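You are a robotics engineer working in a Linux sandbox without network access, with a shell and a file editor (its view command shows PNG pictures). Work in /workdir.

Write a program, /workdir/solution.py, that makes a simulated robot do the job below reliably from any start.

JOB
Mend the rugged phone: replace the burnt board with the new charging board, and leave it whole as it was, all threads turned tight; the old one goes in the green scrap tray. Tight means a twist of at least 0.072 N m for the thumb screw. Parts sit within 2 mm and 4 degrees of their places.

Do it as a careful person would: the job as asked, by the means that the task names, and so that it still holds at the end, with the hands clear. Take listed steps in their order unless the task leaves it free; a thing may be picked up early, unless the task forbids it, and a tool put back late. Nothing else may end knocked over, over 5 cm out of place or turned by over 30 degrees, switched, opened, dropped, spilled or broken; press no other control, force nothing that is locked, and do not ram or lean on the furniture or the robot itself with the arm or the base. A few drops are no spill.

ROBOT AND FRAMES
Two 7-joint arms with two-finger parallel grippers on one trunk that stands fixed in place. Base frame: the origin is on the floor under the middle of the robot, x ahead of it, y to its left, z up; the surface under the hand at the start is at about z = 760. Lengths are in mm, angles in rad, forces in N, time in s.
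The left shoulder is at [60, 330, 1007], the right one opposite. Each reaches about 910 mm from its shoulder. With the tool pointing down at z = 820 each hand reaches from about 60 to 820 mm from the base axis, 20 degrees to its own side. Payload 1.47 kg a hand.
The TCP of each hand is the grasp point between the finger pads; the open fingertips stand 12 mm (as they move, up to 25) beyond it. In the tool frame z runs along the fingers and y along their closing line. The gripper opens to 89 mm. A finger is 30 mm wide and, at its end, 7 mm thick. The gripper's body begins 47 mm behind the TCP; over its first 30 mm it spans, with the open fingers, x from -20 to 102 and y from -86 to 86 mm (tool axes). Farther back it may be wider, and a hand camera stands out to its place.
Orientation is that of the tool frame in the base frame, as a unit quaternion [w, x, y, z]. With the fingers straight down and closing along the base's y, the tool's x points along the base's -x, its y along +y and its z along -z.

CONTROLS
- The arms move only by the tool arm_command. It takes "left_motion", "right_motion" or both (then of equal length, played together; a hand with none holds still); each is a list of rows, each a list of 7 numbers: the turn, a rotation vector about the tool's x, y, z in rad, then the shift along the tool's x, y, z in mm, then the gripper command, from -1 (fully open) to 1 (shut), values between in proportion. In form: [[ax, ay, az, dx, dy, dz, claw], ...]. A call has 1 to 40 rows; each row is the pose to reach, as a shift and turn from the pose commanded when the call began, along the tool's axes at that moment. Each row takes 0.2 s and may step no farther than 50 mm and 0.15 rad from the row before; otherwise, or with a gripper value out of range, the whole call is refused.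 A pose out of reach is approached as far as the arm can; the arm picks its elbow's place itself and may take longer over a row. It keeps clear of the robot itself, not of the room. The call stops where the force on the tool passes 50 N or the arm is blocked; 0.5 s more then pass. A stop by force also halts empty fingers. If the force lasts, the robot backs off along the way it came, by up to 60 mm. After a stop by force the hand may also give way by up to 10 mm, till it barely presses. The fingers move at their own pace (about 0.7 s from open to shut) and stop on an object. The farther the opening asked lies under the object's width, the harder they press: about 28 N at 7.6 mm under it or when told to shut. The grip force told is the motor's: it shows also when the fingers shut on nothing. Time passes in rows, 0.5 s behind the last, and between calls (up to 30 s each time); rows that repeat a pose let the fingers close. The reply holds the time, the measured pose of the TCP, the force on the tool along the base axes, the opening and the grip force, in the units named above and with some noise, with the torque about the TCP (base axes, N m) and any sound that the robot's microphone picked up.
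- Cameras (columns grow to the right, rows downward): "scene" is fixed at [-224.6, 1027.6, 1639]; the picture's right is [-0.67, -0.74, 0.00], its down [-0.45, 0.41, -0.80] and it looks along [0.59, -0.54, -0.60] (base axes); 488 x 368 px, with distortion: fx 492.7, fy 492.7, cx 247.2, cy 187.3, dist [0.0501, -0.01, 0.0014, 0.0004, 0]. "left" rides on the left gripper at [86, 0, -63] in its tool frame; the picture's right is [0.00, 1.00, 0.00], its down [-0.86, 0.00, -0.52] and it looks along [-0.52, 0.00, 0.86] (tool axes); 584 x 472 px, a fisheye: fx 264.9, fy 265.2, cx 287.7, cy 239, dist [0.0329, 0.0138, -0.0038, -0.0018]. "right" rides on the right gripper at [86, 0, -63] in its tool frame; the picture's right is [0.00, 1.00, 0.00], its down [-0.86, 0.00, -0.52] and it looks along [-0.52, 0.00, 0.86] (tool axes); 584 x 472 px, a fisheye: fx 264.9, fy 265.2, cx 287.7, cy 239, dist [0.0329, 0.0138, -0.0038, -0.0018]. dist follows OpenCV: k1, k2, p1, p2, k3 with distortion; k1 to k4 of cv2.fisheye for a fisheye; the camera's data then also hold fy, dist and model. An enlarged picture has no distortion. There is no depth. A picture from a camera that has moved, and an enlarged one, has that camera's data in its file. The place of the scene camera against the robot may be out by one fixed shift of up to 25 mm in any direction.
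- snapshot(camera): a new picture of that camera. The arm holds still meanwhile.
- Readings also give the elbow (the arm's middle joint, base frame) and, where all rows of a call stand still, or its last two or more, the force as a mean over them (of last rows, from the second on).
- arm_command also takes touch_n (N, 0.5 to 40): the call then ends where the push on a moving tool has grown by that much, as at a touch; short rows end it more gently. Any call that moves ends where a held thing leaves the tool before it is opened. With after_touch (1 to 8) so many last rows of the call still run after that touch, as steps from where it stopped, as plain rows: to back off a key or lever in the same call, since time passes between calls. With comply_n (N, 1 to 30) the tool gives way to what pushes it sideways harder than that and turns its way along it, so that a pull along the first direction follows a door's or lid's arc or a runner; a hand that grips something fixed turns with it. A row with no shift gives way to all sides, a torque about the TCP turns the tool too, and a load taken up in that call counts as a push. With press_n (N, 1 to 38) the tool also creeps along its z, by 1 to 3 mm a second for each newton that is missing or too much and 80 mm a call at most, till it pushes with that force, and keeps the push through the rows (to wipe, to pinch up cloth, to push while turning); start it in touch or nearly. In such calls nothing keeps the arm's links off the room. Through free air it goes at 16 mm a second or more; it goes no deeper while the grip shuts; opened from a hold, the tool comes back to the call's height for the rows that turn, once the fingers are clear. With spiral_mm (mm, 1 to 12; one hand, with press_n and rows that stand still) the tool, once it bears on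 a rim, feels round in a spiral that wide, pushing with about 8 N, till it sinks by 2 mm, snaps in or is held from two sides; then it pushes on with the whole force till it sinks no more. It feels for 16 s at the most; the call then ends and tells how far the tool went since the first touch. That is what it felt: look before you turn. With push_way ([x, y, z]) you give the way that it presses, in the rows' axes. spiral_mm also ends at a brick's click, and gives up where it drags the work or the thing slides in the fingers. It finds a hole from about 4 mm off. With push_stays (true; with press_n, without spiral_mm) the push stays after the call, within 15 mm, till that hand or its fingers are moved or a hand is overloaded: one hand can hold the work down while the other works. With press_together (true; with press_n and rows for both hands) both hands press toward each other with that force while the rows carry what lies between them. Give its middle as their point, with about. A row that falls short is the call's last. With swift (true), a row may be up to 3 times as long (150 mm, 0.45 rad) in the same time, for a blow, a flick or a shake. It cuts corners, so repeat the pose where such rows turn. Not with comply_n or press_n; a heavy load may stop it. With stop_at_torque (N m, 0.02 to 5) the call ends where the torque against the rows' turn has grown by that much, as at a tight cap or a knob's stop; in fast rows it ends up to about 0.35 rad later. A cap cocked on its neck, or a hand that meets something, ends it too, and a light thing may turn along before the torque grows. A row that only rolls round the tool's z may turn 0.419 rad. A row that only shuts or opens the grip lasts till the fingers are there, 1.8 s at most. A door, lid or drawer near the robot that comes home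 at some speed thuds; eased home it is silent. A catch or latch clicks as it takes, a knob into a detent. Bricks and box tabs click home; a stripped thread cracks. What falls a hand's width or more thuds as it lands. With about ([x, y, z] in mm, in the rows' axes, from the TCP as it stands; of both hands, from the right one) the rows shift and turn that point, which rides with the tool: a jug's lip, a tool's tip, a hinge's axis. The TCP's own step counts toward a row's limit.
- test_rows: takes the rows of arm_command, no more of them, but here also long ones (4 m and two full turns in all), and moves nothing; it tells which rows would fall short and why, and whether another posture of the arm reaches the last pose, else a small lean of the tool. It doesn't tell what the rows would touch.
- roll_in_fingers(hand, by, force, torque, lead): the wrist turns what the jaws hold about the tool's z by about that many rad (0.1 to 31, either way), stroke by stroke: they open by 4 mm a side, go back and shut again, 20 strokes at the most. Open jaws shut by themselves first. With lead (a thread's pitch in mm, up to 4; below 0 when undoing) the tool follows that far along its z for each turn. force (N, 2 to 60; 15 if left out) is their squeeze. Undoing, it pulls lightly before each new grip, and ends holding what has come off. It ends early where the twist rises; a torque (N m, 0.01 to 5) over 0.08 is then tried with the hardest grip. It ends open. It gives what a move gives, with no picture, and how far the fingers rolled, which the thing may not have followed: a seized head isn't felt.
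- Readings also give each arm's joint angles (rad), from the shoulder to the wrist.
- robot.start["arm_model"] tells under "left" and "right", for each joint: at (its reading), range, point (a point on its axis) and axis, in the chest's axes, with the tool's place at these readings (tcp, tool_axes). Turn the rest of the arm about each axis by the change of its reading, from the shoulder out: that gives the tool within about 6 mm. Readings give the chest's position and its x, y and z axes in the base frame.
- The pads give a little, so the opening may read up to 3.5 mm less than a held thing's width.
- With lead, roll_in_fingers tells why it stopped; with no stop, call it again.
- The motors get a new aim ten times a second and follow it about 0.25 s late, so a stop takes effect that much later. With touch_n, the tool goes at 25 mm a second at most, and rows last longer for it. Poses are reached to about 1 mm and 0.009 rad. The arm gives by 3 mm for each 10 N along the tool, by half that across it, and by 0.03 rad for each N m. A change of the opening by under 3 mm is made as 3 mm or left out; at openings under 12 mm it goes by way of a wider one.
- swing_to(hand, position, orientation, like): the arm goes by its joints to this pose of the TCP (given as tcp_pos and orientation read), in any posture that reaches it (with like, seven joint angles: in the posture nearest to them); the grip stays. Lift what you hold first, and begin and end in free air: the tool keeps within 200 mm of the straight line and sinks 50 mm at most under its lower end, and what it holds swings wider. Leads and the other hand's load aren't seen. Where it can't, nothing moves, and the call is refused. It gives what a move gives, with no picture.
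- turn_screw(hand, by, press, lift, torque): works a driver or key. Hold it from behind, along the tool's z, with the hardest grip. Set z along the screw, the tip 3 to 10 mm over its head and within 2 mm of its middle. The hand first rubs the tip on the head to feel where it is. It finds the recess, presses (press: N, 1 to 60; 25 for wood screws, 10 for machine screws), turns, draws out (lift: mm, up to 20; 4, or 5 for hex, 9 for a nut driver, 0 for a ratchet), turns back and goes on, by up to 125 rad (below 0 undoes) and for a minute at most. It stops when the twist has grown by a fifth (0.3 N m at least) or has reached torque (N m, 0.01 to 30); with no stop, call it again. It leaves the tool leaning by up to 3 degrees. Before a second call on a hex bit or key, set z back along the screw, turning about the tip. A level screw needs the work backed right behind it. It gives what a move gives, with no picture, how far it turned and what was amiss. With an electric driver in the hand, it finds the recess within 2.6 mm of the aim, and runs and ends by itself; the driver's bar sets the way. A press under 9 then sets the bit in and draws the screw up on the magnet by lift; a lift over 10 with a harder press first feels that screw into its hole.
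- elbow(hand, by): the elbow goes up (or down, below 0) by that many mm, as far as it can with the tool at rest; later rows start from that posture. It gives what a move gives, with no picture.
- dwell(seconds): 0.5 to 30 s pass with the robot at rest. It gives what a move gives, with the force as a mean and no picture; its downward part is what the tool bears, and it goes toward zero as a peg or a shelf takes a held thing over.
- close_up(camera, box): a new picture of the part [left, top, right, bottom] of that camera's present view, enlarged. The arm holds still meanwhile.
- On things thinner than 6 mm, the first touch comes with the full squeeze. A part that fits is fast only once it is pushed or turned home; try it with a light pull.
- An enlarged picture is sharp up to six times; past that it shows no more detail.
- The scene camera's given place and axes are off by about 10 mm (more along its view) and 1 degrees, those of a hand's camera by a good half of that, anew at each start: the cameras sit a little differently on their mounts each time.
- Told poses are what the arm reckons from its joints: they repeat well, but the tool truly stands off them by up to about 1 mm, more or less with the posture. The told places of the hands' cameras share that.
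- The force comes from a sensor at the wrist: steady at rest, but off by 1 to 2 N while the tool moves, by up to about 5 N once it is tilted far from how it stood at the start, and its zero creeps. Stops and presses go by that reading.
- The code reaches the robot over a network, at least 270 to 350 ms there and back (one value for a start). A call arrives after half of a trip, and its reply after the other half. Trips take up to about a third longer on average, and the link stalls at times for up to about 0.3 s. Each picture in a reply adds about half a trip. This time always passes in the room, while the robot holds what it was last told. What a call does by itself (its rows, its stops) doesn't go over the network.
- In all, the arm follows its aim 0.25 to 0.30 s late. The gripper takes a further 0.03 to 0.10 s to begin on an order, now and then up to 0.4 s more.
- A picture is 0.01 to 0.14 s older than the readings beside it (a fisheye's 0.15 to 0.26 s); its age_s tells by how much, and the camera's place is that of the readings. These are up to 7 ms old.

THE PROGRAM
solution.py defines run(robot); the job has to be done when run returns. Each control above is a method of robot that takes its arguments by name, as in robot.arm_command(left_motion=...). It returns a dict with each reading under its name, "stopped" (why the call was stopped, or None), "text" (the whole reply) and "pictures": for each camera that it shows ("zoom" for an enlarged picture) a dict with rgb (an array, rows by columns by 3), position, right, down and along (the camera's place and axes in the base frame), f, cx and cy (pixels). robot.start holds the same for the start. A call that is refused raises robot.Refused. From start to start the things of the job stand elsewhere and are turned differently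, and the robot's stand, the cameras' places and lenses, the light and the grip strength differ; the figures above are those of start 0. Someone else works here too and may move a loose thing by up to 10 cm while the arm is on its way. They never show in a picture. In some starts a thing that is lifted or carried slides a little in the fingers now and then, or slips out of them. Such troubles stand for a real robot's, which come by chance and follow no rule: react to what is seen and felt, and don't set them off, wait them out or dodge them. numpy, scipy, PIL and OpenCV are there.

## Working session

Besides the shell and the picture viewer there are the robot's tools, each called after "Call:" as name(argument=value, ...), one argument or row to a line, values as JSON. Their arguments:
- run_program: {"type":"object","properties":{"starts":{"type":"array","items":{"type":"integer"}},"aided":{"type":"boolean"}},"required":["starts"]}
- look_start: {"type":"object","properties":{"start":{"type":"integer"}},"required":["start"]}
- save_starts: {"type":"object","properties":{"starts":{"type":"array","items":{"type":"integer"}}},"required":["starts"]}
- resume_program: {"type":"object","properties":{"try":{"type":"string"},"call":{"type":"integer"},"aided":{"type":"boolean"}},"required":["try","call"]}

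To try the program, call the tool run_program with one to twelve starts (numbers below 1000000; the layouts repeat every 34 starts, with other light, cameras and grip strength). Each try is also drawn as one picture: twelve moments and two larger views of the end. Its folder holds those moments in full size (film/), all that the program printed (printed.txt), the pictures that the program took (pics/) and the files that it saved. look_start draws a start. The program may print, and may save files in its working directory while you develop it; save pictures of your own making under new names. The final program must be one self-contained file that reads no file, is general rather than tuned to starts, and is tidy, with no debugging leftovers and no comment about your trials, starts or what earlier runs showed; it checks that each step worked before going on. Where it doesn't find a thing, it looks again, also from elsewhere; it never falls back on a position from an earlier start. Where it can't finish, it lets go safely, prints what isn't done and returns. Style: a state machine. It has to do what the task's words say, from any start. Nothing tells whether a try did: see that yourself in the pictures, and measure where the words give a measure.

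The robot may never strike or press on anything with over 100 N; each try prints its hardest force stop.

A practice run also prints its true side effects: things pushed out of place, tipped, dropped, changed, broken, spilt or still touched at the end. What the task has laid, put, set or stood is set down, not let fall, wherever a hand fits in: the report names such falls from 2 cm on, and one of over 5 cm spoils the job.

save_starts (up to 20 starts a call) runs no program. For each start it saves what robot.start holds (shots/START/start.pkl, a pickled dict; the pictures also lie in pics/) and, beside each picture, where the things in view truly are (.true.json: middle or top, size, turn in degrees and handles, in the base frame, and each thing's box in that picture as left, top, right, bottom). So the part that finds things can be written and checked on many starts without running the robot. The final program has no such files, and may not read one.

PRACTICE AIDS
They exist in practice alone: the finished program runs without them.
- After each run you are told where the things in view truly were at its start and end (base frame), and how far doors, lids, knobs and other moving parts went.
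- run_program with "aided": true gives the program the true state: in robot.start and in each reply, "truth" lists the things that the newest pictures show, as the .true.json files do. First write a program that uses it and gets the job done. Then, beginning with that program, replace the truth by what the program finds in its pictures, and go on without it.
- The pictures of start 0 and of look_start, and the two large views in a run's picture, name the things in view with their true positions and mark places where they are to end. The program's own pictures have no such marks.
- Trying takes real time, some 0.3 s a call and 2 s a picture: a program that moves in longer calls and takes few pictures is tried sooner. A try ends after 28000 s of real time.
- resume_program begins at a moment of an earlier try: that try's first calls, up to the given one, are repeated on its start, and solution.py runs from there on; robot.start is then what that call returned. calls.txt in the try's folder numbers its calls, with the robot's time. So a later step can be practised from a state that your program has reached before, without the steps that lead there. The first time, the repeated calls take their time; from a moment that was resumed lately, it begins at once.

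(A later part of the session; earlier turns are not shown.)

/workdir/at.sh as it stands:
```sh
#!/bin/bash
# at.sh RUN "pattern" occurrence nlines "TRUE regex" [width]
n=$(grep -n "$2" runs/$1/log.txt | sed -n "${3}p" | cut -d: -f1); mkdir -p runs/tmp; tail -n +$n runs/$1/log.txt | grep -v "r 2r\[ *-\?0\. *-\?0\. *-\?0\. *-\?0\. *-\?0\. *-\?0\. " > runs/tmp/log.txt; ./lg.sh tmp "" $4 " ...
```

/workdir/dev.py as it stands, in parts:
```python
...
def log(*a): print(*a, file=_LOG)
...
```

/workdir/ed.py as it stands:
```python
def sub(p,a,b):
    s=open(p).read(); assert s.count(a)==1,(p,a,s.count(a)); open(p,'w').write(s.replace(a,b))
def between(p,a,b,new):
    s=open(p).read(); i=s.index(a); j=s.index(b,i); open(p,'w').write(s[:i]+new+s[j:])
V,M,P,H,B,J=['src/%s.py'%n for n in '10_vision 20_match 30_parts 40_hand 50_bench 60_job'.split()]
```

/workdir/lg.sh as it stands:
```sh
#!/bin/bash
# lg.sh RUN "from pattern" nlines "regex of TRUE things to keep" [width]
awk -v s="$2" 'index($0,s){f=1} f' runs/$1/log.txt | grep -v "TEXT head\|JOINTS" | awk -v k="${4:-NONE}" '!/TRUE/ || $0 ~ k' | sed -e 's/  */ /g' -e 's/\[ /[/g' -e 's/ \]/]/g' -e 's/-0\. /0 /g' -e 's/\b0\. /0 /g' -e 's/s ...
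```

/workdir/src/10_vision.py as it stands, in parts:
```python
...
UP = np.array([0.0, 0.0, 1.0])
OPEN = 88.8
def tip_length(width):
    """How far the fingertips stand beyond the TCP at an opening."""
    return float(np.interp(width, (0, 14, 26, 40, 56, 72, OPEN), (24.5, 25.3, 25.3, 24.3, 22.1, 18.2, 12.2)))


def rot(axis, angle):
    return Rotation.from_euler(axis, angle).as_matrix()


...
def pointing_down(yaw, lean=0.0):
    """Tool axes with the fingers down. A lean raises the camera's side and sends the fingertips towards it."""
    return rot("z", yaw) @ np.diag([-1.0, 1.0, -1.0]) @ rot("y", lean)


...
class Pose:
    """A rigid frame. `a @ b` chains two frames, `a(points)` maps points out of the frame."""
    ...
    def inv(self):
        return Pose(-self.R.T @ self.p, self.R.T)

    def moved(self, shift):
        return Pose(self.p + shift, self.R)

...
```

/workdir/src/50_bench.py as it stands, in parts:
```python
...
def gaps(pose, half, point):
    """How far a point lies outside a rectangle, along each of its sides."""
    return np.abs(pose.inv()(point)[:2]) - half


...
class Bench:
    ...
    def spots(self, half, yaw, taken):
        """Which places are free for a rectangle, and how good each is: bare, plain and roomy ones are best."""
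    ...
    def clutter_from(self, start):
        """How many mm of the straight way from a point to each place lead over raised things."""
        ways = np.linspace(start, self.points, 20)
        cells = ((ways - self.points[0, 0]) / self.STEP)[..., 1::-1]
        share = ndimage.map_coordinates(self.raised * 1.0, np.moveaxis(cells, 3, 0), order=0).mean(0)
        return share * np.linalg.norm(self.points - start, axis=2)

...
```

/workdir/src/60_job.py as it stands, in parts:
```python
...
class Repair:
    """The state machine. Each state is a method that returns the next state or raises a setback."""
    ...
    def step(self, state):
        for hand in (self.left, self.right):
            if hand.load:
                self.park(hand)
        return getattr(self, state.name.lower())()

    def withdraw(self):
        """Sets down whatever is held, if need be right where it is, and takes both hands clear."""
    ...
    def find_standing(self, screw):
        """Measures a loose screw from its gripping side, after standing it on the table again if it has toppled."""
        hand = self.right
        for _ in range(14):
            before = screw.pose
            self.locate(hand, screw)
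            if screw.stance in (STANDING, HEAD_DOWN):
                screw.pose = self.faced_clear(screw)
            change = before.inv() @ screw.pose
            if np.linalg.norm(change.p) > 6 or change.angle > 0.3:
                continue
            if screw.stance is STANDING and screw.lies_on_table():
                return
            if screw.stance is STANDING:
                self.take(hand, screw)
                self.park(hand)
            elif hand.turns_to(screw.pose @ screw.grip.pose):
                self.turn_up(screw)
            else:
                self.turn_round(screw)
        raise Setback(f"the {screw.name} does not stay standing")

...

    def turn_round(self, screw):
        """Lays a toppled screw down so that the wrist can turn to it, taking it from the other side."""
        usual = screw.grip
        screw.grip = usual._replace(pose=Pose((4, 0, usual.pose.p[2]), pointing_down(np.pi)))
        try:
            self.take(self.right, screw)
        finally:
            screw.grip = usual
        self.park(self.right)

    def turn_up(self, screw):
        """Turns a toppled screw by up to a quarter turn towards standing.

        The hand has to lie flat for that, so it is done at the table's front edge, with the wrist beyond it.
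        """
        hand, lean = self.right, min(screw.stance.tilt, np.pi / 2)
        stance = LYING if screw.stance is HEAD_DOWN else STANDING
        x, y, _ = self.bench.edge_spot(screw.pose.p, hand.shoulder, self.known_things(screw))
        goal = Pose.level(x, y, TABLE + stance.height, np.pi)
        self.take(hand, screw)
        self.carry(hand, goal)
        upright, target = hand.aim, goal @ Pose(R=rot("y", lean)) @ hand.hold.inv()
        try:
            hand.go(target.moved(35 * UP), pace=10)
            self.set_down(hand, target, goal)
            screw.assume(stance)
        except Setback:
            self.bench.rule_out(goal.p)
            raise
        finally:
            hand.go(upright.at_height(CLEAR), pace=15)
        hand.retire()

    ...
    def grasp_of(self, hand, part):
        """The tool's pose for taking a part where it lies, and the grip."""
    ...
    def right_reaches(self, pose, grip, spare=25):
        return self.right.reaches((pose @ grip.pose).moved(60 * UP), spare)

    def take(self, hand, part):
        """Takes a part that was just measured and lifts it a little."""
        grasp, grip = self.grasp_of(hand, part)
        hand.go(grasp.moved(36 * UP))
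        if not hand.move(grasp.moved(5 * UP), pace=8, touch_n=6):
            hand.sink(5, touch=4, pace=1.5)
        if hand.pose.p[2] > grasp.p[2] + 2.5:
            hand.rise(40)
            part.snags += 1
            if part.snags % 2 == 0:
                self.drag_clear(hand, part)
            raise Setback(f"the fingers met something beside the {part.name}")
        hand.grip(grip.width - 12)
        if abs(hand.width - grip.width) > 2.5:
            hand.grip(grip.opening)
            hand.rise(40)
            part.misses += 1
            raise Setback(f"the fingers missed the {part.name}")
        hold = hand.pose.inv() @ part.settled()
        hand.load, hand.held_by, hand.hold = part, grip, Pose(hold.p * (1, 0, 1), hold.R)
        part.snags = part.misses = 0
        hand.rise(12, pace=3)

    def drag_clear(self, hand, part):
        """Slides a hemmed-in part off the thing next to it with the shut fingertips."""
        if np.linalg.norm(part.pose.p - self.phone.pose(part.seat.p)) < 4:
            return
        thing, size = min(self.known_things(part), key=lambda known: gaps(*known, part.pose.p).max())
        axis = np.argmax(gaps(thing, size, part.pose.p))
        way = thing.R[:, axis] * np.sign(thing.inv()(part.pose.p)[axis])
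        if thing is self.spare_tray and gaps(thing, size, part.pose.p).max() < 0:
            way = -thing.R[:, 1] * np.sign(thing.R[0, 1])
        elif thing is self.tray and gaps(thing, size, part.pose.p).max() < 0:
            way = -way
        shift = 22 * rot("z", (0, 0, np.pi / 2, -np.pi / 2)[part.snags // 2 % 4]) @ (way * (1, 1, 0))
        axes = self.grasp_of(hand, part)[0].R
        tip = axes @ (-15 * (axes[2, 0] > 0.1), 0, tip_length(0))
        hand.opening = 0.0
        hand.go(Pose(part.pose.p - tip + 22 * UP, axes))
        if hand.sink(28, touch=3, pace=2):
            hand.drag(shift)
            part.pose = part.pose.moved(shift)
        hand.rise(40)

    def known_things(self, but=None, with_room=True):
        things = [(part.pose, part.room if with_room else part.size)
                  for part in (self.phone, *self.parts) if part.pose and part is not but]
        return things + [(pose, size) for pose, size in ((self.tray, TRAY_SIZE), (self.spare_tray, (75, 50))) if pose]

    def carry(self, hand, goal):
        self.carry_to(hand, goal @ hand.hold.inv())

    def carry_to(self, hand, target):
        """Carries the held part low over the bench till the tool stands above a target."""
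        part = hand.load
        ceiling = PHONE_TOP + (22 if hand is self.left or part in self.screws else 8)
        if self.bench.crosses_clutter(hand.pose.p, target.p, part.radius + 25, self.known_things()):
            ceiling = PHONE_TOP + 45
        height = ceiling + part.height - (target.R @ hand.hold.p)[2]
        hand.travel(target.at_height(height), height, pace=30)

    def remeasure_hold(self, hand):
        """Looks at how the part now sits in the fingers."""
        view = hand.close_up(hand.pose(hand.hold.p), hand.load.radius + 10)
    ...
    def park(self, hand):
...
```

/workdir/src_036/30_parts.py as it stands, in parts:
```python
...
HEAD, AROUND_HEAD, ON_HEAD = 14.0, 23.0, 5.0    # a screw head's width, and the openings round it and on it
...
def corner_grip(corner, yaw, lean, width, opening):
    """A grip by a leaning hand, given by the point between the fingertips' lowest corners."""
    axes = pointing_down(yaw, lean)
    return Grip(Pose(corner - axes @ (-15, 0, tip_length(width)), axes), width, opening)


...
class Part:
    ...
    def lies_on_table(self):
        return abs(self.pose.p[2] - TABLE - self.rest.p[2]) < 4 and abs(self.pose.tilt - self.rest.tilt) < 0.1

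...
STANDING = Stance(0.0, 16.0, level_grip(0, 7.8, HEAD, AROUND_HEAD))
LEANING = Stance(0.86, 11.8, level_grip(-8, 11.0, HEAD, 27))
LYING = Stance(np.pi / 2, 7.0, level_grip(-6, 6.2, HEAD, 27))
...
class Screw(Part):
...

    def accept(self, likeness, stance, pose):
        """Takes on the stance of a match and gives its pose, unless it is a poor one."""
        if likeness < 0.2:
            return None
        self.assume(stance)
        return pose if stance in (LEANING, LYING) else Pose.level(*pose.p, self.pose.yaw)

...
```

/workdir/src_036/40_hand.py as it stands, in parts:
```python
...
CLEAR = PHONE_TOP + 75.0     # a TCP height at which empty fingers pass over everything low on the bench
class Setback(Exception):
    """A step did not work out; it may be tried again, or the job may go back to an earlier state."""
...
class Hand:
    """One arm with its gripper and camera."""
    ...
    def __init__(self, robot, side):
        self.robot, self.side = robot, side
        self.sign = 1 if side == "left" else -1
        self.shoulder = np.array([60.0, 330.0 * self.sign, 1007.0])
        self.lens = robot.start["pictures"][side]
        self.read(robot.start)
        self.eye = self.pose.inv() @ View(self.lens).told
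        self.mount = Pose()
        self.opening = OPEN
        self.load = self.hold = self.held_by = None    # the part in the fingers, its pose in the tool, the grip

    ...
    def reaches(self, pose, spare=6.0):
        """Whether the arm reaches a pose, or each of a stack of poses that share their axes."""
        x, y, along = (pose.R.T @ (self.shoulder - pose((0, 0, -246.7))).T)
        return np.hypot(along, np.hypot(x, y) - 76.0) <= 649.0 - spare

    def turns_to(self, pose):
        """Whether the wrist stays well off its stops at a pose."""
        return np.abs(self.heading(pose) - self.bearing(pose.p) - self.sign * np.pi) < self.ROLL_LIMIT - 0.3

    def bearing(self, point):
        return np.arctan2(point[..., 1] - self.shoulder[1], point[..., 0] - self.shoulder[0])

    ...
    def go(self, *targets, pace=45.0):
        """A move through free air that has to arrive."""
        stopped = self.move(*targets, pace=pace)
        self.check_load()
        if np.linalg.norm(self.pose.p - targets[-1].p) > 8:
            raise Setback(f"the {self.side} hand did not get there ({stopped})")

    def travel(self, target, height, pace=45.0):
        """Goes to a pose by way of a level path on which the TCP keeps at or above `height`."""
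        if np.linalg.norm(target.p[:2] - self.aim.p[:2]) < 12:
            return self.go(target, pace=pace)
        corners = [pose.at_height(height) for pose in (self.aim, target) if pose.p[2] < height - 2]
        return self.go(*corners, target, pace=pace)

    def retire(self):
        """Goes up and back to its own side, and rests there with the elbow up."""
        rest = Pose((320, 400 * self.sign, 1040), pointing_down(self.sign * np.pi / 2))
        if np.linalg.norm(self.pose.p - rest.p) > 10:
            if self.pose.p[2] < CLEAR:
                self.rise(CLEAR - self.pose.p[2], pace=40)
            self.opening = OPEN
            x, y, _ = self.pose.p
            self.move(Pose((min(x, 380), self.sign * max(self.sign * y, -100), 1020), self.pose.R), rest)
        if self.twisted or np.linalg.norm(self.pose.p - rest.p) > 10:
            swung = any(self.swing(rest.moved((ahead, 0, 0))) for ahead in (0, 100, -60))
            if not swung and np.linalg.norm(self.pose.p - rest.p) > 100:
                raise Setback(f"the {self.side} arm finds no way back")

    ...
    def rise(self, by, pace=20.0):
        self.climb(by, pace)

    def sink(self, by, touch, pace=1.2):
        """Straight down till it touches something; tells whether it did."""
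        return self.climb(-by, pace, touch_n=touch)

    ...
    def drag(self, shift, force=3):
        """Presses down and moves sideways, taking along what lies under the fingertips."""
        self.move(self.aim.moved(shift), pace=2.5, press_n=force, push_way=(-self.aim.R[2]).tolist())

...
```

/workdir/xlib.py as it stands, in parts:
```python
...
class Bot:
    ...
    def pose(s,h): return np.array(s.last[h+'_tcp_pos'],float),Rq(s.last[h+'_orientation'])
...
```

```bash
cd /workdir && ./at.sh 037_start132 "fingers missed the lower" 1 1 "screw"; n=$(grep -n "fingers missed the lower" runs/037_start132/log.txt | head -1 | cut -d: -f1); mkdir -p runs/tmp; tail -n +$((n-25)) runs/037_start132/log.txt | grep -v "fit \|r 2r\[ *-\?0\. *-\?0\. *-\?0\. *-\?0\. *-\?0\. *-\?0\. " > runs/tmp/log.txt; ./lg.sh tmp "" 150 "screw" 130
```

```text
SETBACK Setback the fingers missed the lower thumb screw
 #301 t615 r 3r[0 0 0 0.01 0 2.2 0.95] T3 -> [529.5, -68, 825.2] F[-0.4, 0.4, 1.1] w14.3/28 
 TRUE thumb screw [530, -69, 800] 123 0
 #302 t616 r 1r[0 0 0 0 0 0 0.48] -> [529.6, -68.1, 824.3] F[0.08, 0.57, 0.95] w23.1/0 
 #303 t618 r 4r[0 0 0 -0.22 -0.08 -52. 0.48] -> [529.8, -68.2, 876.9] F[0, 0.4, 0.6] w23.1/0 
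 #304 t619 r 2r[0 0 0 -76.81 0.18 1.77 0.32] -> [563, -135.9, 875.5] F[0.1, 0.5, 0.8] w29.9/0 
 #306 close_up [128, 47, 436, 356]
 #307 t624 r 5r[0 0 0.45 -170.41 2.59 29.8 0.48] -> [640.6, -289.4, 845.4] F[-0.2, 0.6, 1] w23.1/0 
 #309 close_up [237, 203, 325, 292]
 screw 0.38 tilt 0.00 [640.32 -289.04 776.] yaw -180.00 tilt 0.00
 disc 0.75 [640.47 -289.19 776.]
 #310 t627 r 1r[0 0 0 -0.02 0.24 15.99 0.48] -> [640.8, -289.2, 829.8] F[0.2, 0.5, 0.9] w23.1/0 
 #311 t629 r 4r[0 0 0 -0.01 -0.06 31.05 0.48] T6 -> [640.2, -289.5, 798.7] F[0.3, 0.8, 0.8] w23.1/0 
 TRUE thumb screw [653, -341, 767] 14 90
 #312 t631 r 4r[0 0 0 0 0 5. 0.48] T4 -> [640.2, -289.6, 792.9] F[0, 0.7, 0.5] w23.1/0 
 #313 t632 r 1r[0 0 0 0 0 0 0.95] -> [640.3, -289.6, 793.2] F[0.15, 0.58, 0.63] w2.3/0 
 #314 t634 r 1r[0 0 0 0 0 0 0.48] -> [640.3, -289.6, 793.1] F[0.11, 0.59, 0.6] w23.1/0 
 #315 t635 r 3r[0 0 0 0.06 0 -40. 0.48] -> [640.4, -289.1, 833.7] F[0.1, 0.3, 0.7] w23.1/0 
SETBACK Setback the fingers missed the lower thumb screw
STATE SCREWS_IN after call 315
 #316 t638 r 5r[0 0 -0.45 151.63 -76.87 -41.37 0.32] -> [564, -138.2, 874.5] F[0.2, 0.7, 0.7] w30.4/0 
 #318 close_up [127, 48, 437, 358]
 #319 t643 r 5r[0 0 0.45 -169.79 3.52 29.51 0.48] -> [640.4, -289.5, 845.2] F[0, 0.3, 0.8] w23.1/0 
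 #321 close_up [238, 203, 326, 292]
 screw 0.09 tilt 0.86 [627.52 -301.06 771.8] yaw -72.00 tilt 0.00
 #322 close_up [176, 133, 388, 345]
 screw 0.15 tilt 1.57 [653.15 -333.77 767.] yaw -84.00 tilt 0.00
 #323 t652 r 3r[0 0 0 0.09 0 -110.04 0.48] -> [640.8, -288.6, 956] F[0, 0.8, 0.8] w23.1/0 
 #325 close_up [156, 209, 258, 311]
 screw 0.07 tilt 0.86 [592.02 -401.37 771.8] yaw -156.00 tilt 0.00
 #326 close_up [138, 128, 254, 244]
 screw 0.10 tilt 0.86 [590.86 -247.78 771.8] yaw -156.00 tilt 0.00
 #327 close_up [121, 30, 254, 163]
 screw 0.19 tilt 1.57 [582.88 -231.01 767.] yaw 24.00 tilt 0.00
 #328 close_up [229, 206, 337, 315]
 screw 0.24 tilt 1.57 [652.58 -332.81 786.] yaw 96.00 tilt 0.00
 #329 close_up [220, 121, 347, 248]
 screw 0.23 tilt 1.57 [654.82 -342.45 767.] yaw 108.00 tilt 0.00
 #330 close_up [213, 20, 355, 163]
 screw 0.22 tilt 1.57 [629.62 -184.45 786.] yaw 24.00 tilt 0.00
 #331 close_up [308, 209, 411, 312]
 screw 0.12 tilt 0.86 [691.71 -347.94 771.8] yaw -60.00 tilt 0.00
 #332 close_up [313, 129, 429, 245]
 screw 0.17 tilt 3.14 [706.01 -254.77 760.] yaw -180.00 tilt 0.00
 #333 close_up [314, 31, 447, 164]
 screw 0.16 tilt 0.86 [700.19 -251.79 771.8] yaw -24.00 tilt 0.00
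 #334 t699 r 21r[0 0 2.9 -47.43 12.18 93.98 0.39] -> [652.6, -337, 861.4] F[0, 0.3, 0.7] w27.3/0 
 #335 t700 r 1r[0 0 0.14 2.34 -0.02 4.47 0.39] -> [652.6, -338.5, 857.7] F[-0.2, 0.5, 0.5] w27.3/0 
 #337 close_up [239, 211, 324, 297]
 screw 0.13 tilt 0.86 [650.34 -331.47 771.8] yaw -72.00 tilt 0.00
 #338 close_up [184, 140, 381, 336]
 screw 0.31 tilt 1.57 [650.26 -333.39 767.] yaw -72.00 tilt 0.00
 #339 t713 r 21r[0 0 -2.93 -10.09 3.08 1.96 0.39] -> [648.7, -328.4, 855.3] F[-0.2, 0.7, 0.5] w27.3/0 
 #340 t715 r 4r[0 0 -0.42 1.32 -0.73 17.18 0.39] -> [648.4, -327.2, 837.3] F[0.2, 0.4, 1] w27.3/0 
 #342 close_up [239, 212, 325, 298]
 screw 0.26 tilt 1.57 [652.58 -333.57 767.] yaw -84.00 tilt 0.00
 disc 0.26 [651.53 -335.04 767.]
 #343 t719 r 2r[0 0 0.21 -1.2 3.38 15.81 0.39] -> [652.5, -327, 822.6] F[0.1, 0.7, 0.8] w27.3/0 
 #344 t721 r 4r[0 0 0 -0.08 -0.09 31.08 0.39] T6 -> [651.8, -327.5, 791.3] F[0.4, 0.3, 0.9] w27.3/0 
 #345 t722 r 4r[0 0 0 0 0 5. 0.39] T4 -> [652.3, -327.1, 791.1] F[-0.1, 0.3, 1.3] w27.3/0 TOUCH3
 #346 t724 r 3r[0 0 0 0 -0.02 -40. 0.39] -> [651.5, -327.4, 830.8] F[-0.1, 0.4, 0.3] w27.3/0 
SETBACK Setback the fingers met something beside the lower thumb screw
STATE SCREWS_IN after call 346
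 #347 t726 r 6r[0 0 -0.34 197.59 -67.76 -43.91 0.32] -> [563.8, -139.3, 875] F[0.1, 0.4, 0.1] w30.4/0 
 #349 close_up [128, 49, 437, 357]
 #350 t730 r 6r[0 0 0.34 -208.82 -2.8 36.96 0.39] -> [652.4, -327.3, 837.7] F[0.1, 1, 0.7] w27.3/0 
 #352 close_up [238, 212, 324, 298]
 screw 0.28 tilt 1.57 [651.33 -333.43 767.] yaw -72.00 tilt 0.00
 disc 0.23 [652.46 -334.49 767.]
 #353 t734 r 2r[0 0 -0.21 0.02 -2.62 15.93 0.39] -> [649.9, -327.1, 822.2] F[-0.1, 1, 0.8] w27.3/0 
 #354 t737 r 4r[0 0 0 -0.09 -0.09 31.02 0.39] T6 -> [649.2, -328.3, 790.4] F[0.2, 0.9, 0.5] w27.3/0 
 #355 t738 r 4r[0 0 0 0 0 5. 0.39] T4 -> [650.1, -327.9, 789.4] F[-0.3, 0.4, 1] w27.3/0 TOUCH4
 TRUE screw dish [716, -325, 767] -90 0
 #356 t740 r 3r[0 0 0 0.03 -0.02 -40. 0.39] -> [649.4, -327.5, 829.1] F[0.2, 0.7, 0.6] w27.3/0 
 #357 t741 r 1r[0 0 0 -5.99 0.07 15.84 1.] -> [651.9, -333.1, 814.1] F[0.2, 0.7, 0.7] w0/20 
 #358 t744 r 15r[0 0 0 -0.01 0 28. 1.] T3 -> [652, -332.9, 798.6] F[0, 0.8, 1.2] w0/21 TOUCH11
 TRUE thumb screw [652, -342, 767] 16 90
 #359 t747 r 9r[0 0 0 -21.8 2.98 -0.01 1.] {'press_n': 3, 'push_way': [-0.0004655503100076364, -7.372131398209046e-05, 0.999999888
 TRUE thumb screw [655, -348, 767] 97 31
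 #360 t748 r 3r[0 0 0 0.02 0.01 -40. 1.] -> [660.7, -353.2, 839.3] F[0, 0.7, 0.6] w0/21 
 TRUE thumb screw [652, -341, 767] 6 90
SETBACK Setback the fingers met something beside the lower thumb screw
STATE SCREWS_IN after call 360
 #361 t752 r 7r[0 0 -0.14 234.65 -25.8 -35.59 0.32] -> [564.1, -138.5, 874.9] F[0.2, 0.5, 0.8] w29.9/0 
 #363 close_up [128, 49, 437, 357]
 #364 t757 r 7r[0 0 0.13 -229.93 -5.3 36.47 0.39] -> [660, -346.9, 839.2] F[0.1, 0.7, 1.1] w26.8/0 
 #366 close_up [239, 211, 324, 296]
 screw 0.10 tilt 1.57 [658.59 -333.39 786.] yaw 24.00 tilt 0.00
 #367 close_up [173, 146, 389, 362]
 screw 0.21 tilt 1.57 [649.11 -321.36 786.] yaw -84.00 tilt 0.00
 #368 t766 r 3r[0 0 0.21 33.65 -0.32 -18.82 0.39] -> [648.2, -316.1, 857.5] F[0.2, 0.1, 0.7] w26.8/0 
 #370 close_up [239, 211, 325, 297]
 screw 0.32 tilt 1.57 [652.03 -333.37 767.] yaw -84.00 tilt 0.00
 disc 0.21 [651.71 -334.61 767.]
 #371 t770 r 2r[0 0 0 -12.17 1.7 19.16 0.39] -> [651.2, -327.2, 838.1] F[0.3, 0.6, 1] w26.8/0 
 #373 close_up [239, 212, 325, 298]
 screw 0.31 tilt 1.57 [652.06 -333.35 767.] yaw -84.00 tilt 0.00
 disc 0.21 [651.44 -334.62 767.]
 #374 t774 r 1r[0 0 0 -0.07 0.1 15.98 0.39] -> [651.5, -327.5, 822.7] F[0.3, 0.6, 0.8] w26.8/0 
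 #375 t776 r 4r[0 0 0 0.02 -0.02 31.1 0.39] T6 -> [651.6, -327.5, 791] F[0, 0.6, 0.7] w26.8/0 
 #376 t778 r 4r[0 0 0 0 0 5. 0.39] T4 -> [651.6, -327.5, 790.5] F[-0.2, 0.8, 0.9] w26.8/0 TOUCH4
 #377 t779 r 3r[0 0 0 0 0 -40. 0.39] -> [651.5, -327.9, 830.7] F[0.1, 0.9, 0.5] w26.8/0 
SETBACK Setback the fingers met something beside the lower thumb screw
STATE SCREWS_IN after call 377
 #378 t781 r 6r[0 0 -0.34 197.84 -67.15 -44.45 0.32] -> [564.3, -138.1, 875.7] F[0, 0.5, 0.4] w29.9/0 
 #380 close_up [128, 48, 436, 357]
 #381 t786 r 6r[0 0 0.34 -208.73 -3.48 37.2 0.39] -> [651.3, -327.8, 837.9] F[0, 0.8, 0.4] w26.8/0 
 #383 close_up [240, 211, 326, 297]
 screw 0.33 tilt 1.57 [651.76 -333.35 767.] yaw -84.00 tilt 0.00
 disc 0.22 [651.41 -334.3 767.]
 #384 t790 r 1r[0 0 0 0.09 -0.2 15.97 0.39] -> [651.4, -326.9, 823.1] F[0.5, 1, 1.3] w26.8/0 
 #385 t792 r 4r[0 0 0 -0.07 -0.06 31.17 0.39] T6 -> [650.9, -327.6, 790.2] F[0.2, 0.7, 0.8] w26.8/0 
 #386 t794 r 4r[0 0 0 0 0 5. 0.39] T4 -> [651.5, -327.4, 789.6] F[0, 0.6, 1.1] w26.8/0 TOUCH4
 TRUE screw dish [717, -325, 767] -90 0
 #387 t795 r 3r[0 0 0 -0.01 -0.01 -40. 0.39] -> [650.7, -327.5, 829.8] F[-0.1, 0.6, 0.5] w26.8/0 
 #388 t796 r 1r[0 0 0 -5.96 0.11 16.14 1.] -> [651.8, -332.9, 814] F[0.5, 0.7, 0.7] w0/22 
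 #389 t800 r 15r[0 0 0 0.01 -0.01 28. 1.] T3 -> [652, -333.2, 798.6] F[0.2, 0.4, 1.2] w0/22 TOUCH11
 TRUE thumb screw [652, -341, 767] 5 90
 #390 t802 r 9r[0 0 0 7.45 20.7 0 1.] {'press_n': 3, 'push_way': [0.00024772881983291446, -0.00022316165449599097, 0.9999999444146
 TRUE thumb screw [658, -341, 767] -174 90
 #391 t804 r 3r[0 0 0 -0.02 0.02 -40. 1.] -> [671.5, -323.8, 837.2] F[0, 0.4, 0.9] w0/22 
SETBACK Setback the fingers met something beside the lower thumb screw
STATE SCREWS_IN after call 391
 #392 t807 r 6r[0 0 -0.35 195.83 -87.81 -37.05 0.32] -> [564, -139.1, 874.1] F[-0.1, 1, 0.8] w29.9/0 
 #394 close_up [128, 49, 438, 359]
 #395 t812 r 6r[0 0 0.34 -208.37 18.46 36.44 0.39] -> [671.9, -317.6, 837.3] F[0.2, 0.8, 0.6] w26.8/0 
 #397 close_up [238, 212, 324, 299]
 screw 0.15 tilt 0.86 [658.19 -318.35 790.8] yaw -48.00 tilt 0.00
 #398 close_up [172, 146, 390, 364]
 screw 0.26 tilt 1.57 [657.28 -332.41 767.] yaw -84.00 tilt 0.00
 #399 t821 r 3r[0 0 0 -7.14 -15.38 -0.23 0.39] -> [657, -326.8, 837.7] F[0, 0.7, 1.1] w26.8/0 
 #401 close_up [239, 211, 325, 298]
 screw 0.30 tilt 1.57 [657.6 -332.36 767.] yaw -84.00 tilt 0.00
 disc 0.26 [657.56 -333.42 767.]
 #402 t825 r 1r[0 0 0 0.11 0.28 15.79 0.39] -> [657.2, -325.8, 821.1] F[-0.1, 0.7, 0.5] w26.8/0 
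 #403 t827 r 4r[0 0 0 -0.09 -0.03 30.83 0.39] T6 -> [657.2, -326, 791.3] F[-0.1, 0.7, 0.6] w26.8/0 
 TRUE screw dish [720, -322, 767] -87 0
 #404 t828 r 4r[0 0 0 0 0 5. 0.39] T4 -> [657.3, -326.1, 791] F[-0.3, 0.9, 1.1] w26.8/0 TOUCH3
 TRUE screw dish [721, -322, 767] -87 0
 #405 t830 r 3r[0 0 0 0 0 -40. 0.39] -> [656.3, -326.3, 830.3] F[0.3, 0.9, 0] w26.8/0 
SETBACK Setback the fingers met something beside the lower thumb screw
STATE SCREWS_IN after call 405
 #406 t833 r 6r[0 0 -0.34 196.97 -72.87 -44.02 0.32] -> [564.3, -139.2, 874.8] F[0.2, 0.7, 0.5] w29.9/0 
 #408 close_up [128, 48, 437, 357]
 #409 t838 r 6r[0 0 0.35 -209.93 1.97 36.93 0.39] -> [657.4, -326.6, 837.7] F[0, 1.1, 0.6] w26.8/0 
 #411 close_up [240, 211, 325, 297]
 screw 0.30 tilt 1.57 [657.97 -332.66 767.] yaw -84.00 tilt 0.00
 disc 0.24 [657.21 -334.1 767.]
 #412 t842 r 1r[0 0 0 -0.32 0.34 16.01 0.39] -> [657.2, -326.2, 821] F[-0.5, 0.9, 0.3] w26.8/0 
 #413 t844 r 4r[0 0 0 -0.1 0.01 30.82 0.39] T6 -> [657.1, -326.7, 791.1] F[0, 0.6, 0.3] w26.8/0 
 #414 t846 r 4r[0 0 0 0 0 5. 0.39] T4 -> [657.9, -326.6, 790.9] F[-0.3, 0.8, 0.9] w26.8/0 TOUCH4
```

```bash
cd /workdir && cp -r src src_037 && cat > e2.py <<'EOF'
from ed import *
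# --- screws: other grips
between(J, "            if screw.stance is STANDING and screw.lies_on_table():\n", "        raise Setback(f\"the {screw.name} does not stay standing\")", '''            if not self.can_take(screw, screw.grip):
                self.bring_round(screw)
            elif screw.stance is not STANDING:
                self.turn_up(screw)
            elif screw.lies_on_table():
                return
            else:
                self.take(hand, screw)
                self.park(hand)
''')
between(J, "    def turn_round(self, screw):", "    def turn_up(self, screw):", '''    def can_take(self, screw, grip):
        return self.right_reaches(screw.pose, grip, 6) and self.right.turns_to(screw.pose @ grip.pose)

    def bring_round(self, screw):
        """Moves a screw to where its usual grip will do, taking it from another side or with a leaning hand."""
        usual = screw.grip
        grip = next((grip for grip in screw.other_grips() if self.can_take(screw, grip)), None)
        if not grip:
            return self.drag_clear(self.right, screw)
        try:
            screw.grip = grip
            self.take(self.right, screw)
        finally:
            screw.grip = usual
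        self.park(self.right)

''')
sub(P, '''    def accept(self, likeness, stance, pose):
''', '''    def other_grips(self):
        """Grips on its head from each side that has one, by a hand that leans more and more."""
        head = (4.5 * np.sin(self.stance.tilt), 0, self.stance.grip.pose.p[2] - tip_length(HEAD))
        sides = np.radians(np.arange(0, 360, 180 if self.stance in (LEANING, LYING) else 30))
        return [corner_grip(head + rot("z", yaw) @ (5, 0, 0), yaw, lean, HEAD, self.stance.grip.opening)
                for lean in (0, 0.15, 0.3, 0.45) for yaw in sides]

    def accept(self, likeness, stance, pose):
''')
# --- drag
sub(J, '''        grasp, grip = self.grasp_of(hand, part)
        hand.go(grasp.moved(36 * UP))
''', '''        grasp, grip = self.grasp_of(hand, part)
        if not hand.reaches(grasp.moved(36 * UP), 2):
            self.drag_clear(hand, part)
            raise Setback(f"the {part.name} lay out of reach")
        hand.go(grasp.moved(36 * UP))
''')
between(J, "    def drag_clear(self, hand, part):", "    def known_things(", '''    def drag_clear(self, hand, part):
        """Slides a part that is hemmed in or out of reach to a better place, with the shut fingertips."""
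        if np.linalg.norm(part.pose.p - self.phone.pose(part.seat.p)) < 4:
            return
        grasp = self.grasp_of(hand, part)[0]
        shift = self.way_off(part)
        if shift is None:
            shift = self.way_to_room(hand, part, grasp)
        axes = grasp.R
        if not hand.reaches(grasp.moved(60 * UP)):
            axes = pointing_down(np.pi + hand.bearing(grasp.p), 0.45)
        tip = axes @ (-15 * (axes[2, 0] > 0.1), 0, tip_length(0))
        hand.opening = 0.0
        hand.travel(Pose(part.pose.p - tip + 26 * UP, axes), CLEAR - 15)
        if hand.sink(32, touch=3, pace=2):
            hand.drag(shift)
            part.pose = part.pose.moved(shift)
        hand.rise(40)

    def way_off(self, part):
        """A short shift for a part that lies on or in something, another one at each try; None if it does not."""
        thing, size = min(self.known_things(part), key=lambda known: gaps(*known, part.pose.p).max())
        outside = gaps(thing, size, part.pose.p)
        if outside.max() > 0:
            return None
        way = thing.R[:, outside.argmax()] * np.sign(thing.inv()(part.pose.p)[outside.argmax()])
        if thing is self.spare_tray:
            way = -thing.R[:, 1] * np.sign(thing.R[0, 1])
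        elif thing is self.tray:
            way = -way
        return 22 * rot("z", (0, 0, np.pi / 2, -np.pi / 2)[part.snags // 2 % 4]) @ (way * (1, 1, 0))

    def way_to_room(self, hand, part, grasp):
        """The shift to a good place nearby where there is room for the fingers and the hand reaches."""
        free, merit = self.bench.spots(part.room, part.pose.yaw, self.known_things(part, False))
        shifts = ((self.bench.points - part.pose.p) * (1, 1, 0))[free]
        lengths = np.linalg.norm(shifts, axis=1)
        merit = (merit - 20 * self.bench.clutter_from(part.pose.p))[free] - 10 * lengths
        merit -= 1e4 * ((lengths < 20) | (lengths > 130) | ~hand.reaches(grasp.moved(shifts + 60 * UP), 20))
        return shifts[merit.argmax()] * min(1, 130 / lengths[merit.argmax()])

''')
# --- stuck arm
sub(H, '''        if np.linalg.norm(self.pose.p - targets[-1].p) > 8:
            raise''', '''        self.stuck = np.linalg.norm(self.pose.p - targets[-1].p) > 8
        if self.stuck:
            raise''')
sub(H, '''        self.opening = OPEN
        self.load = ''', '''        self.opening, self.stuck = OPEN, False
        self.load = ''')
sub(H, '''        rest = Pose((320, 400 * self.sign, 1040), pointing_down(self.sign * np.pi / 2))
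''', '''        rest, self.stuck = Pose((320, 400 * self.sign, 1040), pointing_down(self.sign * np.pi / 2)), False
''')
sub(J, '''                self.park(hand)
        return getattr''', '''                self.park(hand)
            elif hand.stuck:
                hand.retire()
        return getattr''')
EOF
python3 e2.py && ls runs/037_start140/state_*SCREWS_IN* runs/037_start132/state_*SCREWS_IN*; cat xchaos.py; cat build.py
```

```text
runs/037_start132/state_282_SCREWS_IN.pkl
runs/037_start132/state_315_SCREWS_IN.pkl
runs/037_start132/state_346_SCREWS_IN.pkl
runs/037_start132/state_360_SCREWS_IN.pkl
runs/037_start132/state_377_SCREWS_IN.pkl
runs/037_start132/state_391_SCREWS_IN.pkl
runs/037_start132/state_405_SCREWS_IN.pkl
runs/037_start132/state_419_SCREWS_IN.pkl
runs/037_start140/state_275_SCREWS_IN.pkl
runs/037_start140/state_288_SCREWS_IN.pkl
runs/037_start140/state_315_SCREWS_IN.pkl
runs/037_start140/state_324_SCREWS_IN.pkl
runs/037_start140/state_325_SCREWS_IN.pkl
runs/037_start140/state_334_SCREWS_IN.pkl
runs/037_start140/state_343_SCREWS_IN.pkl
runs/037_start140/state_352_SCREWS_IN.pkl
runs/037_start140/state_361_SCREWS_IN.pkl
runs/037_start140/state_370_SCREWS_IN.pkl

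# forced drops for practising recovery
CHAOS_P, CHAOS_MAX, CHAOS_SCREWS = 0.4, 5, False
_rng = None; _drops = [0]
_carry_to = Repair.carry_to
def _chaos_carry(self, hand, target):
    global _rng
    if _rng is None: _rng = np.random.default_rng(int(abs(self.phone.pose.p[0] * 1000)) % 100000)
    part = hand.load
    far = np.linalg.norm(target.p[:2] - hand.pose.p[:2]) > 40
    if not far or _drops[0] >= CHAOS_MAX or (part in self.screws) != CHAOS_SCREWS or _rng.random() > CHAOS_P: return _carry_to(self, hand, target)
    send = hand.send
    def cut(steps, **options):
        hand.send = send
        k = int(len(steps) * _rng.random() ** 1.5) + 1
        claw = float(np.clip(1 - 2 * hand.opening / OPEN, -1, 1)); loose = float(1 - 2 * (hand.held_by.width + 4) / OPEN)
        rows = [[*map(float, s), claw if i < k else loose] for i, s in enumerate(list(steps[:k + 2]) + [steps[min(k + 1, len(steps) - 1)]] * 2)]
        _drops[0] += 1
        log('CHAOS drop', part.name, 'row', k, 'of', len(steps))
        hand.read(hand.robot.arm_command(**{hand.side + '_motion': rows}))
        send([np.zeros(6)])
        return 'the held thing left the tool'
    hand.send = cut
    try: return _carry_to(self, hand, target)
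    finally: hand.send = send
Repair.carry_to = _chaos_carry
"""build.py final | build.py dev [stop=STATE] [from=runs/X/state_N_STATE.pkl] [x=file]"""
import sys,glob,re,zlib,base64
a=dict(x.split('=') for x in sys.argv[2:])
src=''
for f in sorted(glob.glob('/workdir/src/*.py')): src+=('\n\n' if src else '')+open(f).read().strip('\n')+'\n'
if sys.argv[1]=='dev':
    saved,n0,first='',0,None
    if 'from' in a:
        saved=base64.b64encode(zlib.compress(open(a['from'],'rb').read())).decode()
        m=re.search(r'state_(\d+)_(\w+)\.pkl',a['from']); n0=int(m[1]); first=a.get('first',m[2])
    src+=open('/workdir/dev.py').read()+f'\nSAVED={saved!r}\nN0={n0}\nFIRST={first!r}\nSTOP={a.get("stop")!r}\n'
    if 'x' in a: src+=open(a['x']).read()
compile(src,'solution.py','exec')
open('/workdir/solution.py','w').write(src); print(len(src.splitlines()),'lines')
```

```bash
cd /workdir && python3 build.py dev from=runs/037_start140/state_315_SCREWS_IN.pkl && cat > xreach.py <<'EOF'

# pretends that each parked part lies beyond reach once
_short = [0.0]; _done = set()
_reaches = Hand.reaches
Hand.reaches = lambda self, pose, spare=6.0: _reaches(self, pose, spare + _short[0])
def _margin(hand, pose):
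    return next(s for s in range(400, -200, -1) if _reaches(hand, pose, s))
_take = Repair.take
def _take2(self, hand, part):
    if hand is self.right and part not in _done and part not in self.screws and part.berth and part is not self.old_board and part.lies_on_table():
        _done.add(part)
        _short[0] = _margin(hand, self.grasp_of(hand, part)[0]) + 25
        log('PRETEND', part.name, _short[0])
    try: return _take(self, hand, part)
    finally: _short[0] = 0.0
Repair.take = _take2
_wr = Repair.way_to_room
def _wr2(*a):
    r = _wr(*a); log('WAY', r); return r
Repair.way_to_room = _wr2
_ct = Repair.can_take
def _ct2(self, screw, grip):
    if self.shell.pose and screw not in _done and self.phone_measured is False and _done:
        _done.add(screw); _short[0] = _margin(self.right, screw.pose @ grip.pose) + 40
        log('PRETEND', screw.name, _short[0])
    r = _ct(self, screw, grip)
    if r: _short[0] = 0.0
    return r
Repair.can_take = _ct2
EOF
```

```text
1985 lines
```

Call:
resume_program(
  try="037_start140",
  call=315,
  aided=true,
)

```text
start 140: the program ran to its end; ended at 1011 s after 137 calls; force stops 0; side effects: none; picture: runs/038_start140/film.png
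truly, at the start (base frame, mm): phone holder middle [564.0, -36.0, 769.0], turned -87.0 degrees; rugged phone middle [564.0, -36.0, 783.0], turned -87.0 degrees; charging board middle [782.0, 198.0, 774.0], turned -90.0 degrees; back shell middle [564.0, -36.0, 794.0], turned -87.0 degrees; thumb screw middle [560.0, 41.0, 797.0], turned -87.0 degrees; thumb screw middle [568.0, -113.0, 797.0], turned -87.0 degrees; green scrap tray top [641.0, 194.0, 764.0], turned -91.0 degrees; scrap tray middle [641.0, 194.0, 772.0], turned -91.0 degrees; spare part tray middle [775.0, 163.0, 767.0], turned -90.0 degrees; red cloth middle [659.0, -418.0, 786.0], its own corners [[668.0, -339.0, 762.0], [680.0, -423.0, 775.0], [609.0, -487.0, 760.0], [589.0, -521.0, 812.0]], 22% lying open
truly, at the end (base frame, mm): phone holder middle [564.0, -36.0, 769.0], turned -87.0 degrees; rugged phone middle [564.0, -37.0, 783.0], turned -87.0 degrees; charging board middle [567.0, -93.0, 784.0], turned -87.0 degrees; back shell middle [564.0, -37.0, 794.0], turned -87.0 degrees; thumb screw middle [560.0, 40.0, 797.0], turned 159.0 degrees; thumb screw middle [568.0, -113.0, 797.0], turned 162.0 degrees; burnt board middle [633.0, 191.0, 767.0], turned -170.0 degrees; green scrap tray top [641.0, 194.0, 764.0], turned -91.0 degrees; red cloth middle [659.0, -418.0, 786.0], its own corners [[668.0, -339.0, 762.0], [680.0, -423.0, 775.0], [609.0, -487.0, 760.0], [589.0, -521.0, 812.0]], 22% lying open; rugged phone leaflet middle [716.0, 501.0, 893.0], turned -91.0 degrees
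truly, parts that move: charger switch turns from -12 (shut) to 12 (open) degrees: -12 at the start, -12 to -12 on the way, -12 at the end; warming plate switch turns from -12 (shut) to 12 (open) degrees: -12 at the start, -12 to -12 on the way, -12 at the end; battery clip turns from 0 (shut) to 100 (open) degrees: -0 at the start, -0 to -0 on the way, -0 at the end; temperature dial turns from 0 (shut) to 120 (open) degrees: 0 at the start, 0 to 0 on the way, 0 at the end; wallet flap turns from 178 (shut) to 0 (open) degrees: 0 at the start, 0 to 0 on the way, 0 at the end; tweezer leg turns from 0 (shut) to 3 (open) degrees: -0 at the start, -0 to -0 on the way, -0 at the end
The phone is mended.
```

```bash
cd /workdir; python3 build.py dev x=xreach.py stop=TIGHTEN
```

```text
2014 lines
```

Call:
run_program(
  starts=[143,144,147,152],
  aided=true,
)

```text
start 143: the program ran to its end; ended at 805 s after 406 calls; force stops 0; side effects: none; picture: runs/039_start143/film.png
truly, at the start (base frame, mm): phone holder middle [674.0, -201.0, 769.0], turned -104.0 degrees; rugged phone middle [674.0, -201.0, 783.0], turned -104.0 degrees; charging board middle [855.0, 142.0, 774.0], turned -83.0 degrees; back shell middle [674.0, -201.0, 794.0], turned -104.0 degrees; thumb screw middle [693.0, -127.0, 797.0], turned -104.0 degrees; thumb screw middle [654.0, -276.0, 797.0], turned -104.0 degrees; green scrap tray top [699.0, 82.0, 764.0], turned -112.0 degrees; scrap tray middle [699.0, 82.0, 772.0], turned -112.0 degrees
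truly, at the end (base frame, mm): phone holder middle [674.0, -201.0, 769.0], turned -104.0 degrees; rugged phone middle [673.0, -202.0, 783.0], turned -104.0 degrees; charging board middle [659.0, -256.0, 784.0], turned -105.0 degrees; back shell middle [673.0, -202.0, 794.0], turned -105.0 degrees; thumb screw middle [692.0, -127.0, 800.0], turned 38.0 degrees; thumb screw middle [654.0, -276.0, 800.0], turned 44.0 degrees; burnt board middle [708.0, 76.0, 767.0], turned 180.0 degrees; green scrap tray top [699.0, 82.0, 764.0], turned -112.0 degrees
truly, parts that move: charger switch turns from -12 (shut) to 12 (open) degrees: -12 at the start, -12 to -12 on the way, -12 at the end; warming plate switch turns from -12 (shut) to 12 (open) degrees: -12 at the start, -12 to -12 on the way, -12 at the end; temperature dial turns from 0 (shut) to 120 (open) degrees: 0 at the start, 0 to 0 on the way, 0 at the end; tweezer leg turns from 0 (shut) to 3 (open) degrees: -0 at the start, -0 to -0 on the way, -0 at the end; wallet flap turns from 178 (shut) to 0 (open) degrees: 0 at the start, 0 to 0 on the way, 0 at the end; battery clip turns from 0 (shut) to 100 (open) degrees: -0 at the start, -0 to -0 on the way, -0 at the end
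While fitting the new board: the new board lay out of reach
While fitting the speaker: the speaker lay out of reach
While fitting the battery: the battery lay out of reach
While fitting the battery: the battery slipped out of the fingers
While fitting the back shell: the back shell lay out of reach
The phone is mended.

start 144: the program ran to its end; ended at 772 s after 379 calls; force stops 0; side effects: none; picture: runs/039_start144/film.png
truly, at the start (base frame, mm): phone holder middle [616.0, -262.0, 769.0], turned -89.0 degrees; rugged phone middle [616.0, -262.0, 783.0], turned -89.0 degrees; charging board middle [735.0, 133.0, 774.0], turned -75.0 degrees; back shell middle [616.0, -262.0, 794.0], turned -89.0 degrees; thumb screw middle [614.0, -186.0, 797.0], turned -89.0 degrees; thumb screw middle [618.0, -339.0, 797.0], turned -89.0 degrees; green scrap tray top [551.0, 108.0, 764.0], turned -88.0 degrees; scrap tray middle [551.0, 108.0, 772.0], turned -88.0 degrees; red cloth middle [659.0, -468.0, 786.0], its own corners [[668.0, -389.0, 762.0], [680.0, -472.0, 775.0], [609.0, -537.0, 760.0], [589.0, -571.0, 812.0]], 22% lying open; spare part tray middle [739.0, 98.0, 767.0], turned -75.0 degrees; screw dish middle [765.0, -325.0, 767.0], turned -90.0 degrees
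truly, at the end (base frame, mm): phone holder middle [616.0, -262.0, 769.0], turned -89.0 degrees; rugged phone middle [616.0, -263.0, 783.0], turned -89.0 degrees; charging board middle [617.0, -318.0, 784.0], turned -89.0 degrees; back shell middle [616.0, -262.0, 794.0], turned -89.0 degrees; thumb screw middle [614.0, -186.0, 800.0], turned 58.0 degrees; thumb screw middle [617.0, -340.0, 800.0], turned 89.0 degrees; burnt board middle [545.0, 108.0, 767.0], turned -160.0 degrees; green scrap tray top [551.0, 108.0, 764.0], turned -88.0 degrees; rugged phone leaflet middle [683.0, 457.0, 893.0], turned -105.0 degrees; red cloth middle [659.0, -468.0, 786.0], its own corners [[667.0, -390.0, 762.0], [680.0, -473.0, 775.0], [609.0, -537.0, 760.0], [589.0, -571.0, 812.0]], 22% lying open
truly, parts that move: charger switch turns from -12 (shut) to 12 (open) degrees: -12 at the start, -12 to -12 on the way, -12 at the end; warming plate switch turns from -12 (shut) to 12 (open) degrees: -12 at the start, -12 to -12 on the way, -12 at the end; temperature dial turns from 0 (shut) to 120 (open) degrees: 0 at the start, 0 to 0 on the way, 0 at the end; battery clip turns from 0 (shut) to 100 (open) degrees: -0 at the start, -0 to -0 on the way, -0 at the end; wallet flap turns from 178 (shut) to 0 (open) degrees: 0 at the start, 0 to 0 on the way, 0 at the end; tweezer leg turns from 0 (shut) to 3 (open) degrees: -0 at the start, -0 to -0 on the way, -0 at the end
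While fitting the new board: the new board lay out of reach
While fitting the speaker: the speaker lay out of reach
While fitting the battery: the battery lay out of reach
While fitting the back shell: the back shell lay out of reach
The phone is mended.

start 147: the program ran to its end; ended at 818 s after 387 calls; force stops 0; side effects: none; picture: runs/039_start147/film.png
truly, at the start (base frame, mm): phone holder middle [702.0, -93.0, 769.0], turned -52.0 degrees; rugged phone middle [702.0, -93.0, 783.0], turned -52.0 degrees; charging board middle [871.0, 185.0, 774.0], turned -89.0 degrees; back shell middle [702.0, -93.0, 794.0], turned -52.0 degrees; thumb screw middle [654.0, -32.0, 797.0], turned -52.0 degrees; thumb screw middle [749.0, -153.0, 797.0], turned -52.0 degrees; green scrap tray top [680.0, 139.0, 764.0], turned -89.0 degrees; scrap tray middle [680.0, 139.0, 772.0], turned -89.0 degrees
truly, at the end (base frame, mm): phone holder middle [702.0, -93.0, 769.0], turned -52.0 degrees; rugged phone middle [702.0, -93.0, 783.0], turned -52.0 degrees; charging board middle [738.0, -137.0, 784.0], turned -52.0 degrees; back shell middle [703.0, -93.0, 794.0], turned -52.0 degrees; thumb screw middle [655.0, -32.0, 800.0], turned 137.0 degrees; thumb screw middle [750.0, -153.0, 800.0], turned -154.0 degrees; burnt board middle [676.0, 138.0, 767.0], turned 20.0 degrees; green scrap tray top [680.0, 139.0, 764.0], turned -89.0 degrees
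truly, parts that move: charger switch turns from -12 (shut) to 12 (open) degrees: -12 at the start, -12 to -12 on the way, -12 at the end; warming plate switch turns from -12 (shut) to 12 (open) degrees: -12 at the start, -12 to -12 on the way, -12 at the end; temperature dial turns from 0 (shut) to 120 (open) degrees: 0 at the start, 0 to 0 on the way, 0 at the end; wallet flap turns from 178 (shut) to 0 (open) degrees: 0 at the start, 0 to 0 on the way, 0 at the end; tweezer leg turns from 0 (shut) to 3 (open) degrees: -0 at the start, -0 to -0 on the way, -0 at the end; battery clip turns from 0 (shut) to 100 (open) degrees: -0 at the start, -0 to -0 on the way, -0 at the end
While fitting the new board: the new board lay out of reach
While fitting the speaker: the speaker lay out of reach
While fitting the battery: the battery lay out of reach
While fitting the back shell: the back shell lay out of reach
The phone is mended.

start 152: the program ran to its end; ended at 790 s after 386 calls; force stops 0; side effects: none; picture: runs/039_start152/film.png
truly, at the start (base frame, mm): phone holder middle [659.0, -143.0, 769.0], turned -47.0 degrees; rugged phone middle [659.0, -143.0, 783.0], turned -47.0 degrees; charging board middle [803.0, 119.0, 774.0], turned -71.0 degrees; back shell middle [659.0, -143.0, 794.0], turned -47.0 degrees; thumb screw middle [606.0, -87.0, 797.0], turned -47.0 degrees; thumb screw middle [711.0, -199.0, 797.0], turned -47.0 degrees; green scrap tray top [618.0, 60.0, 764.0], turned 21.0 degrees; scrap tray middle [618.0, 60.0, 772.0], turned 21.0 degrees
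truly, at the end (base frame, mm): phone holder middle [659.0, -143.0, 769.0], turned -47.0 degrees; rugged phone middle [659.0, -144.0, 783.0], turned -47.0 degrees; charging board middle [698.0, -185.0, 784.0], turned -47.0 degrees; back shell middle [659.0, -144.0, 794.0], turned -47.0 degrees; thumb screw middle [606.0, -88.0, 800.0], turned 143.0 degrees; thumb screw middle [712.0, -200.0, 800.0], turned 165.0 degrees; burnt board middle [613.0, 58.0, 767.0], turned 90.0 degrees; green scrap tray top [618.0, 60.0, 764.0], turned 21.0 degrees; rugged phone leaflet middle [695.0, 449.0, 893.0], turned -101.0 degrees
truly, parts that move: charger switch turns from -12 (shut) to 12 (open) degrees: -12 at the start, -12 to -12 on the way, -12 at the end; warming plate switch turns from -12 (shut) to 12 (open) degrees: -12 at the start, -12 to -12 on the way, -12 at the end; temperature dial turns from 0 (shut) to 120 (open) degrees: 0 at the start, 0 to 0 on the way, 0 at the end; battery clip turns from 0 (shut) to 100 (open) degrees: -0 at the start, -0 to -0 on the way, -0 at the end; wallet flap turns from 178 (shut) to 0 (open) degrees: 0 at the start, 0 to 0 on the way, 0 at the end; tweezer leg turns from 0 (shut) to 3 (open) degrees: -0 at the start, -0 to -0 on the way, -0 at the end
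While fitting the new board: the new board lay out of reach
While fitting the speaker: the speaker lay out of reach
While fitting the battery: the battery lay out of reach
While fitting the back shell: the back shell lay out of reach
The phone is mended.
```

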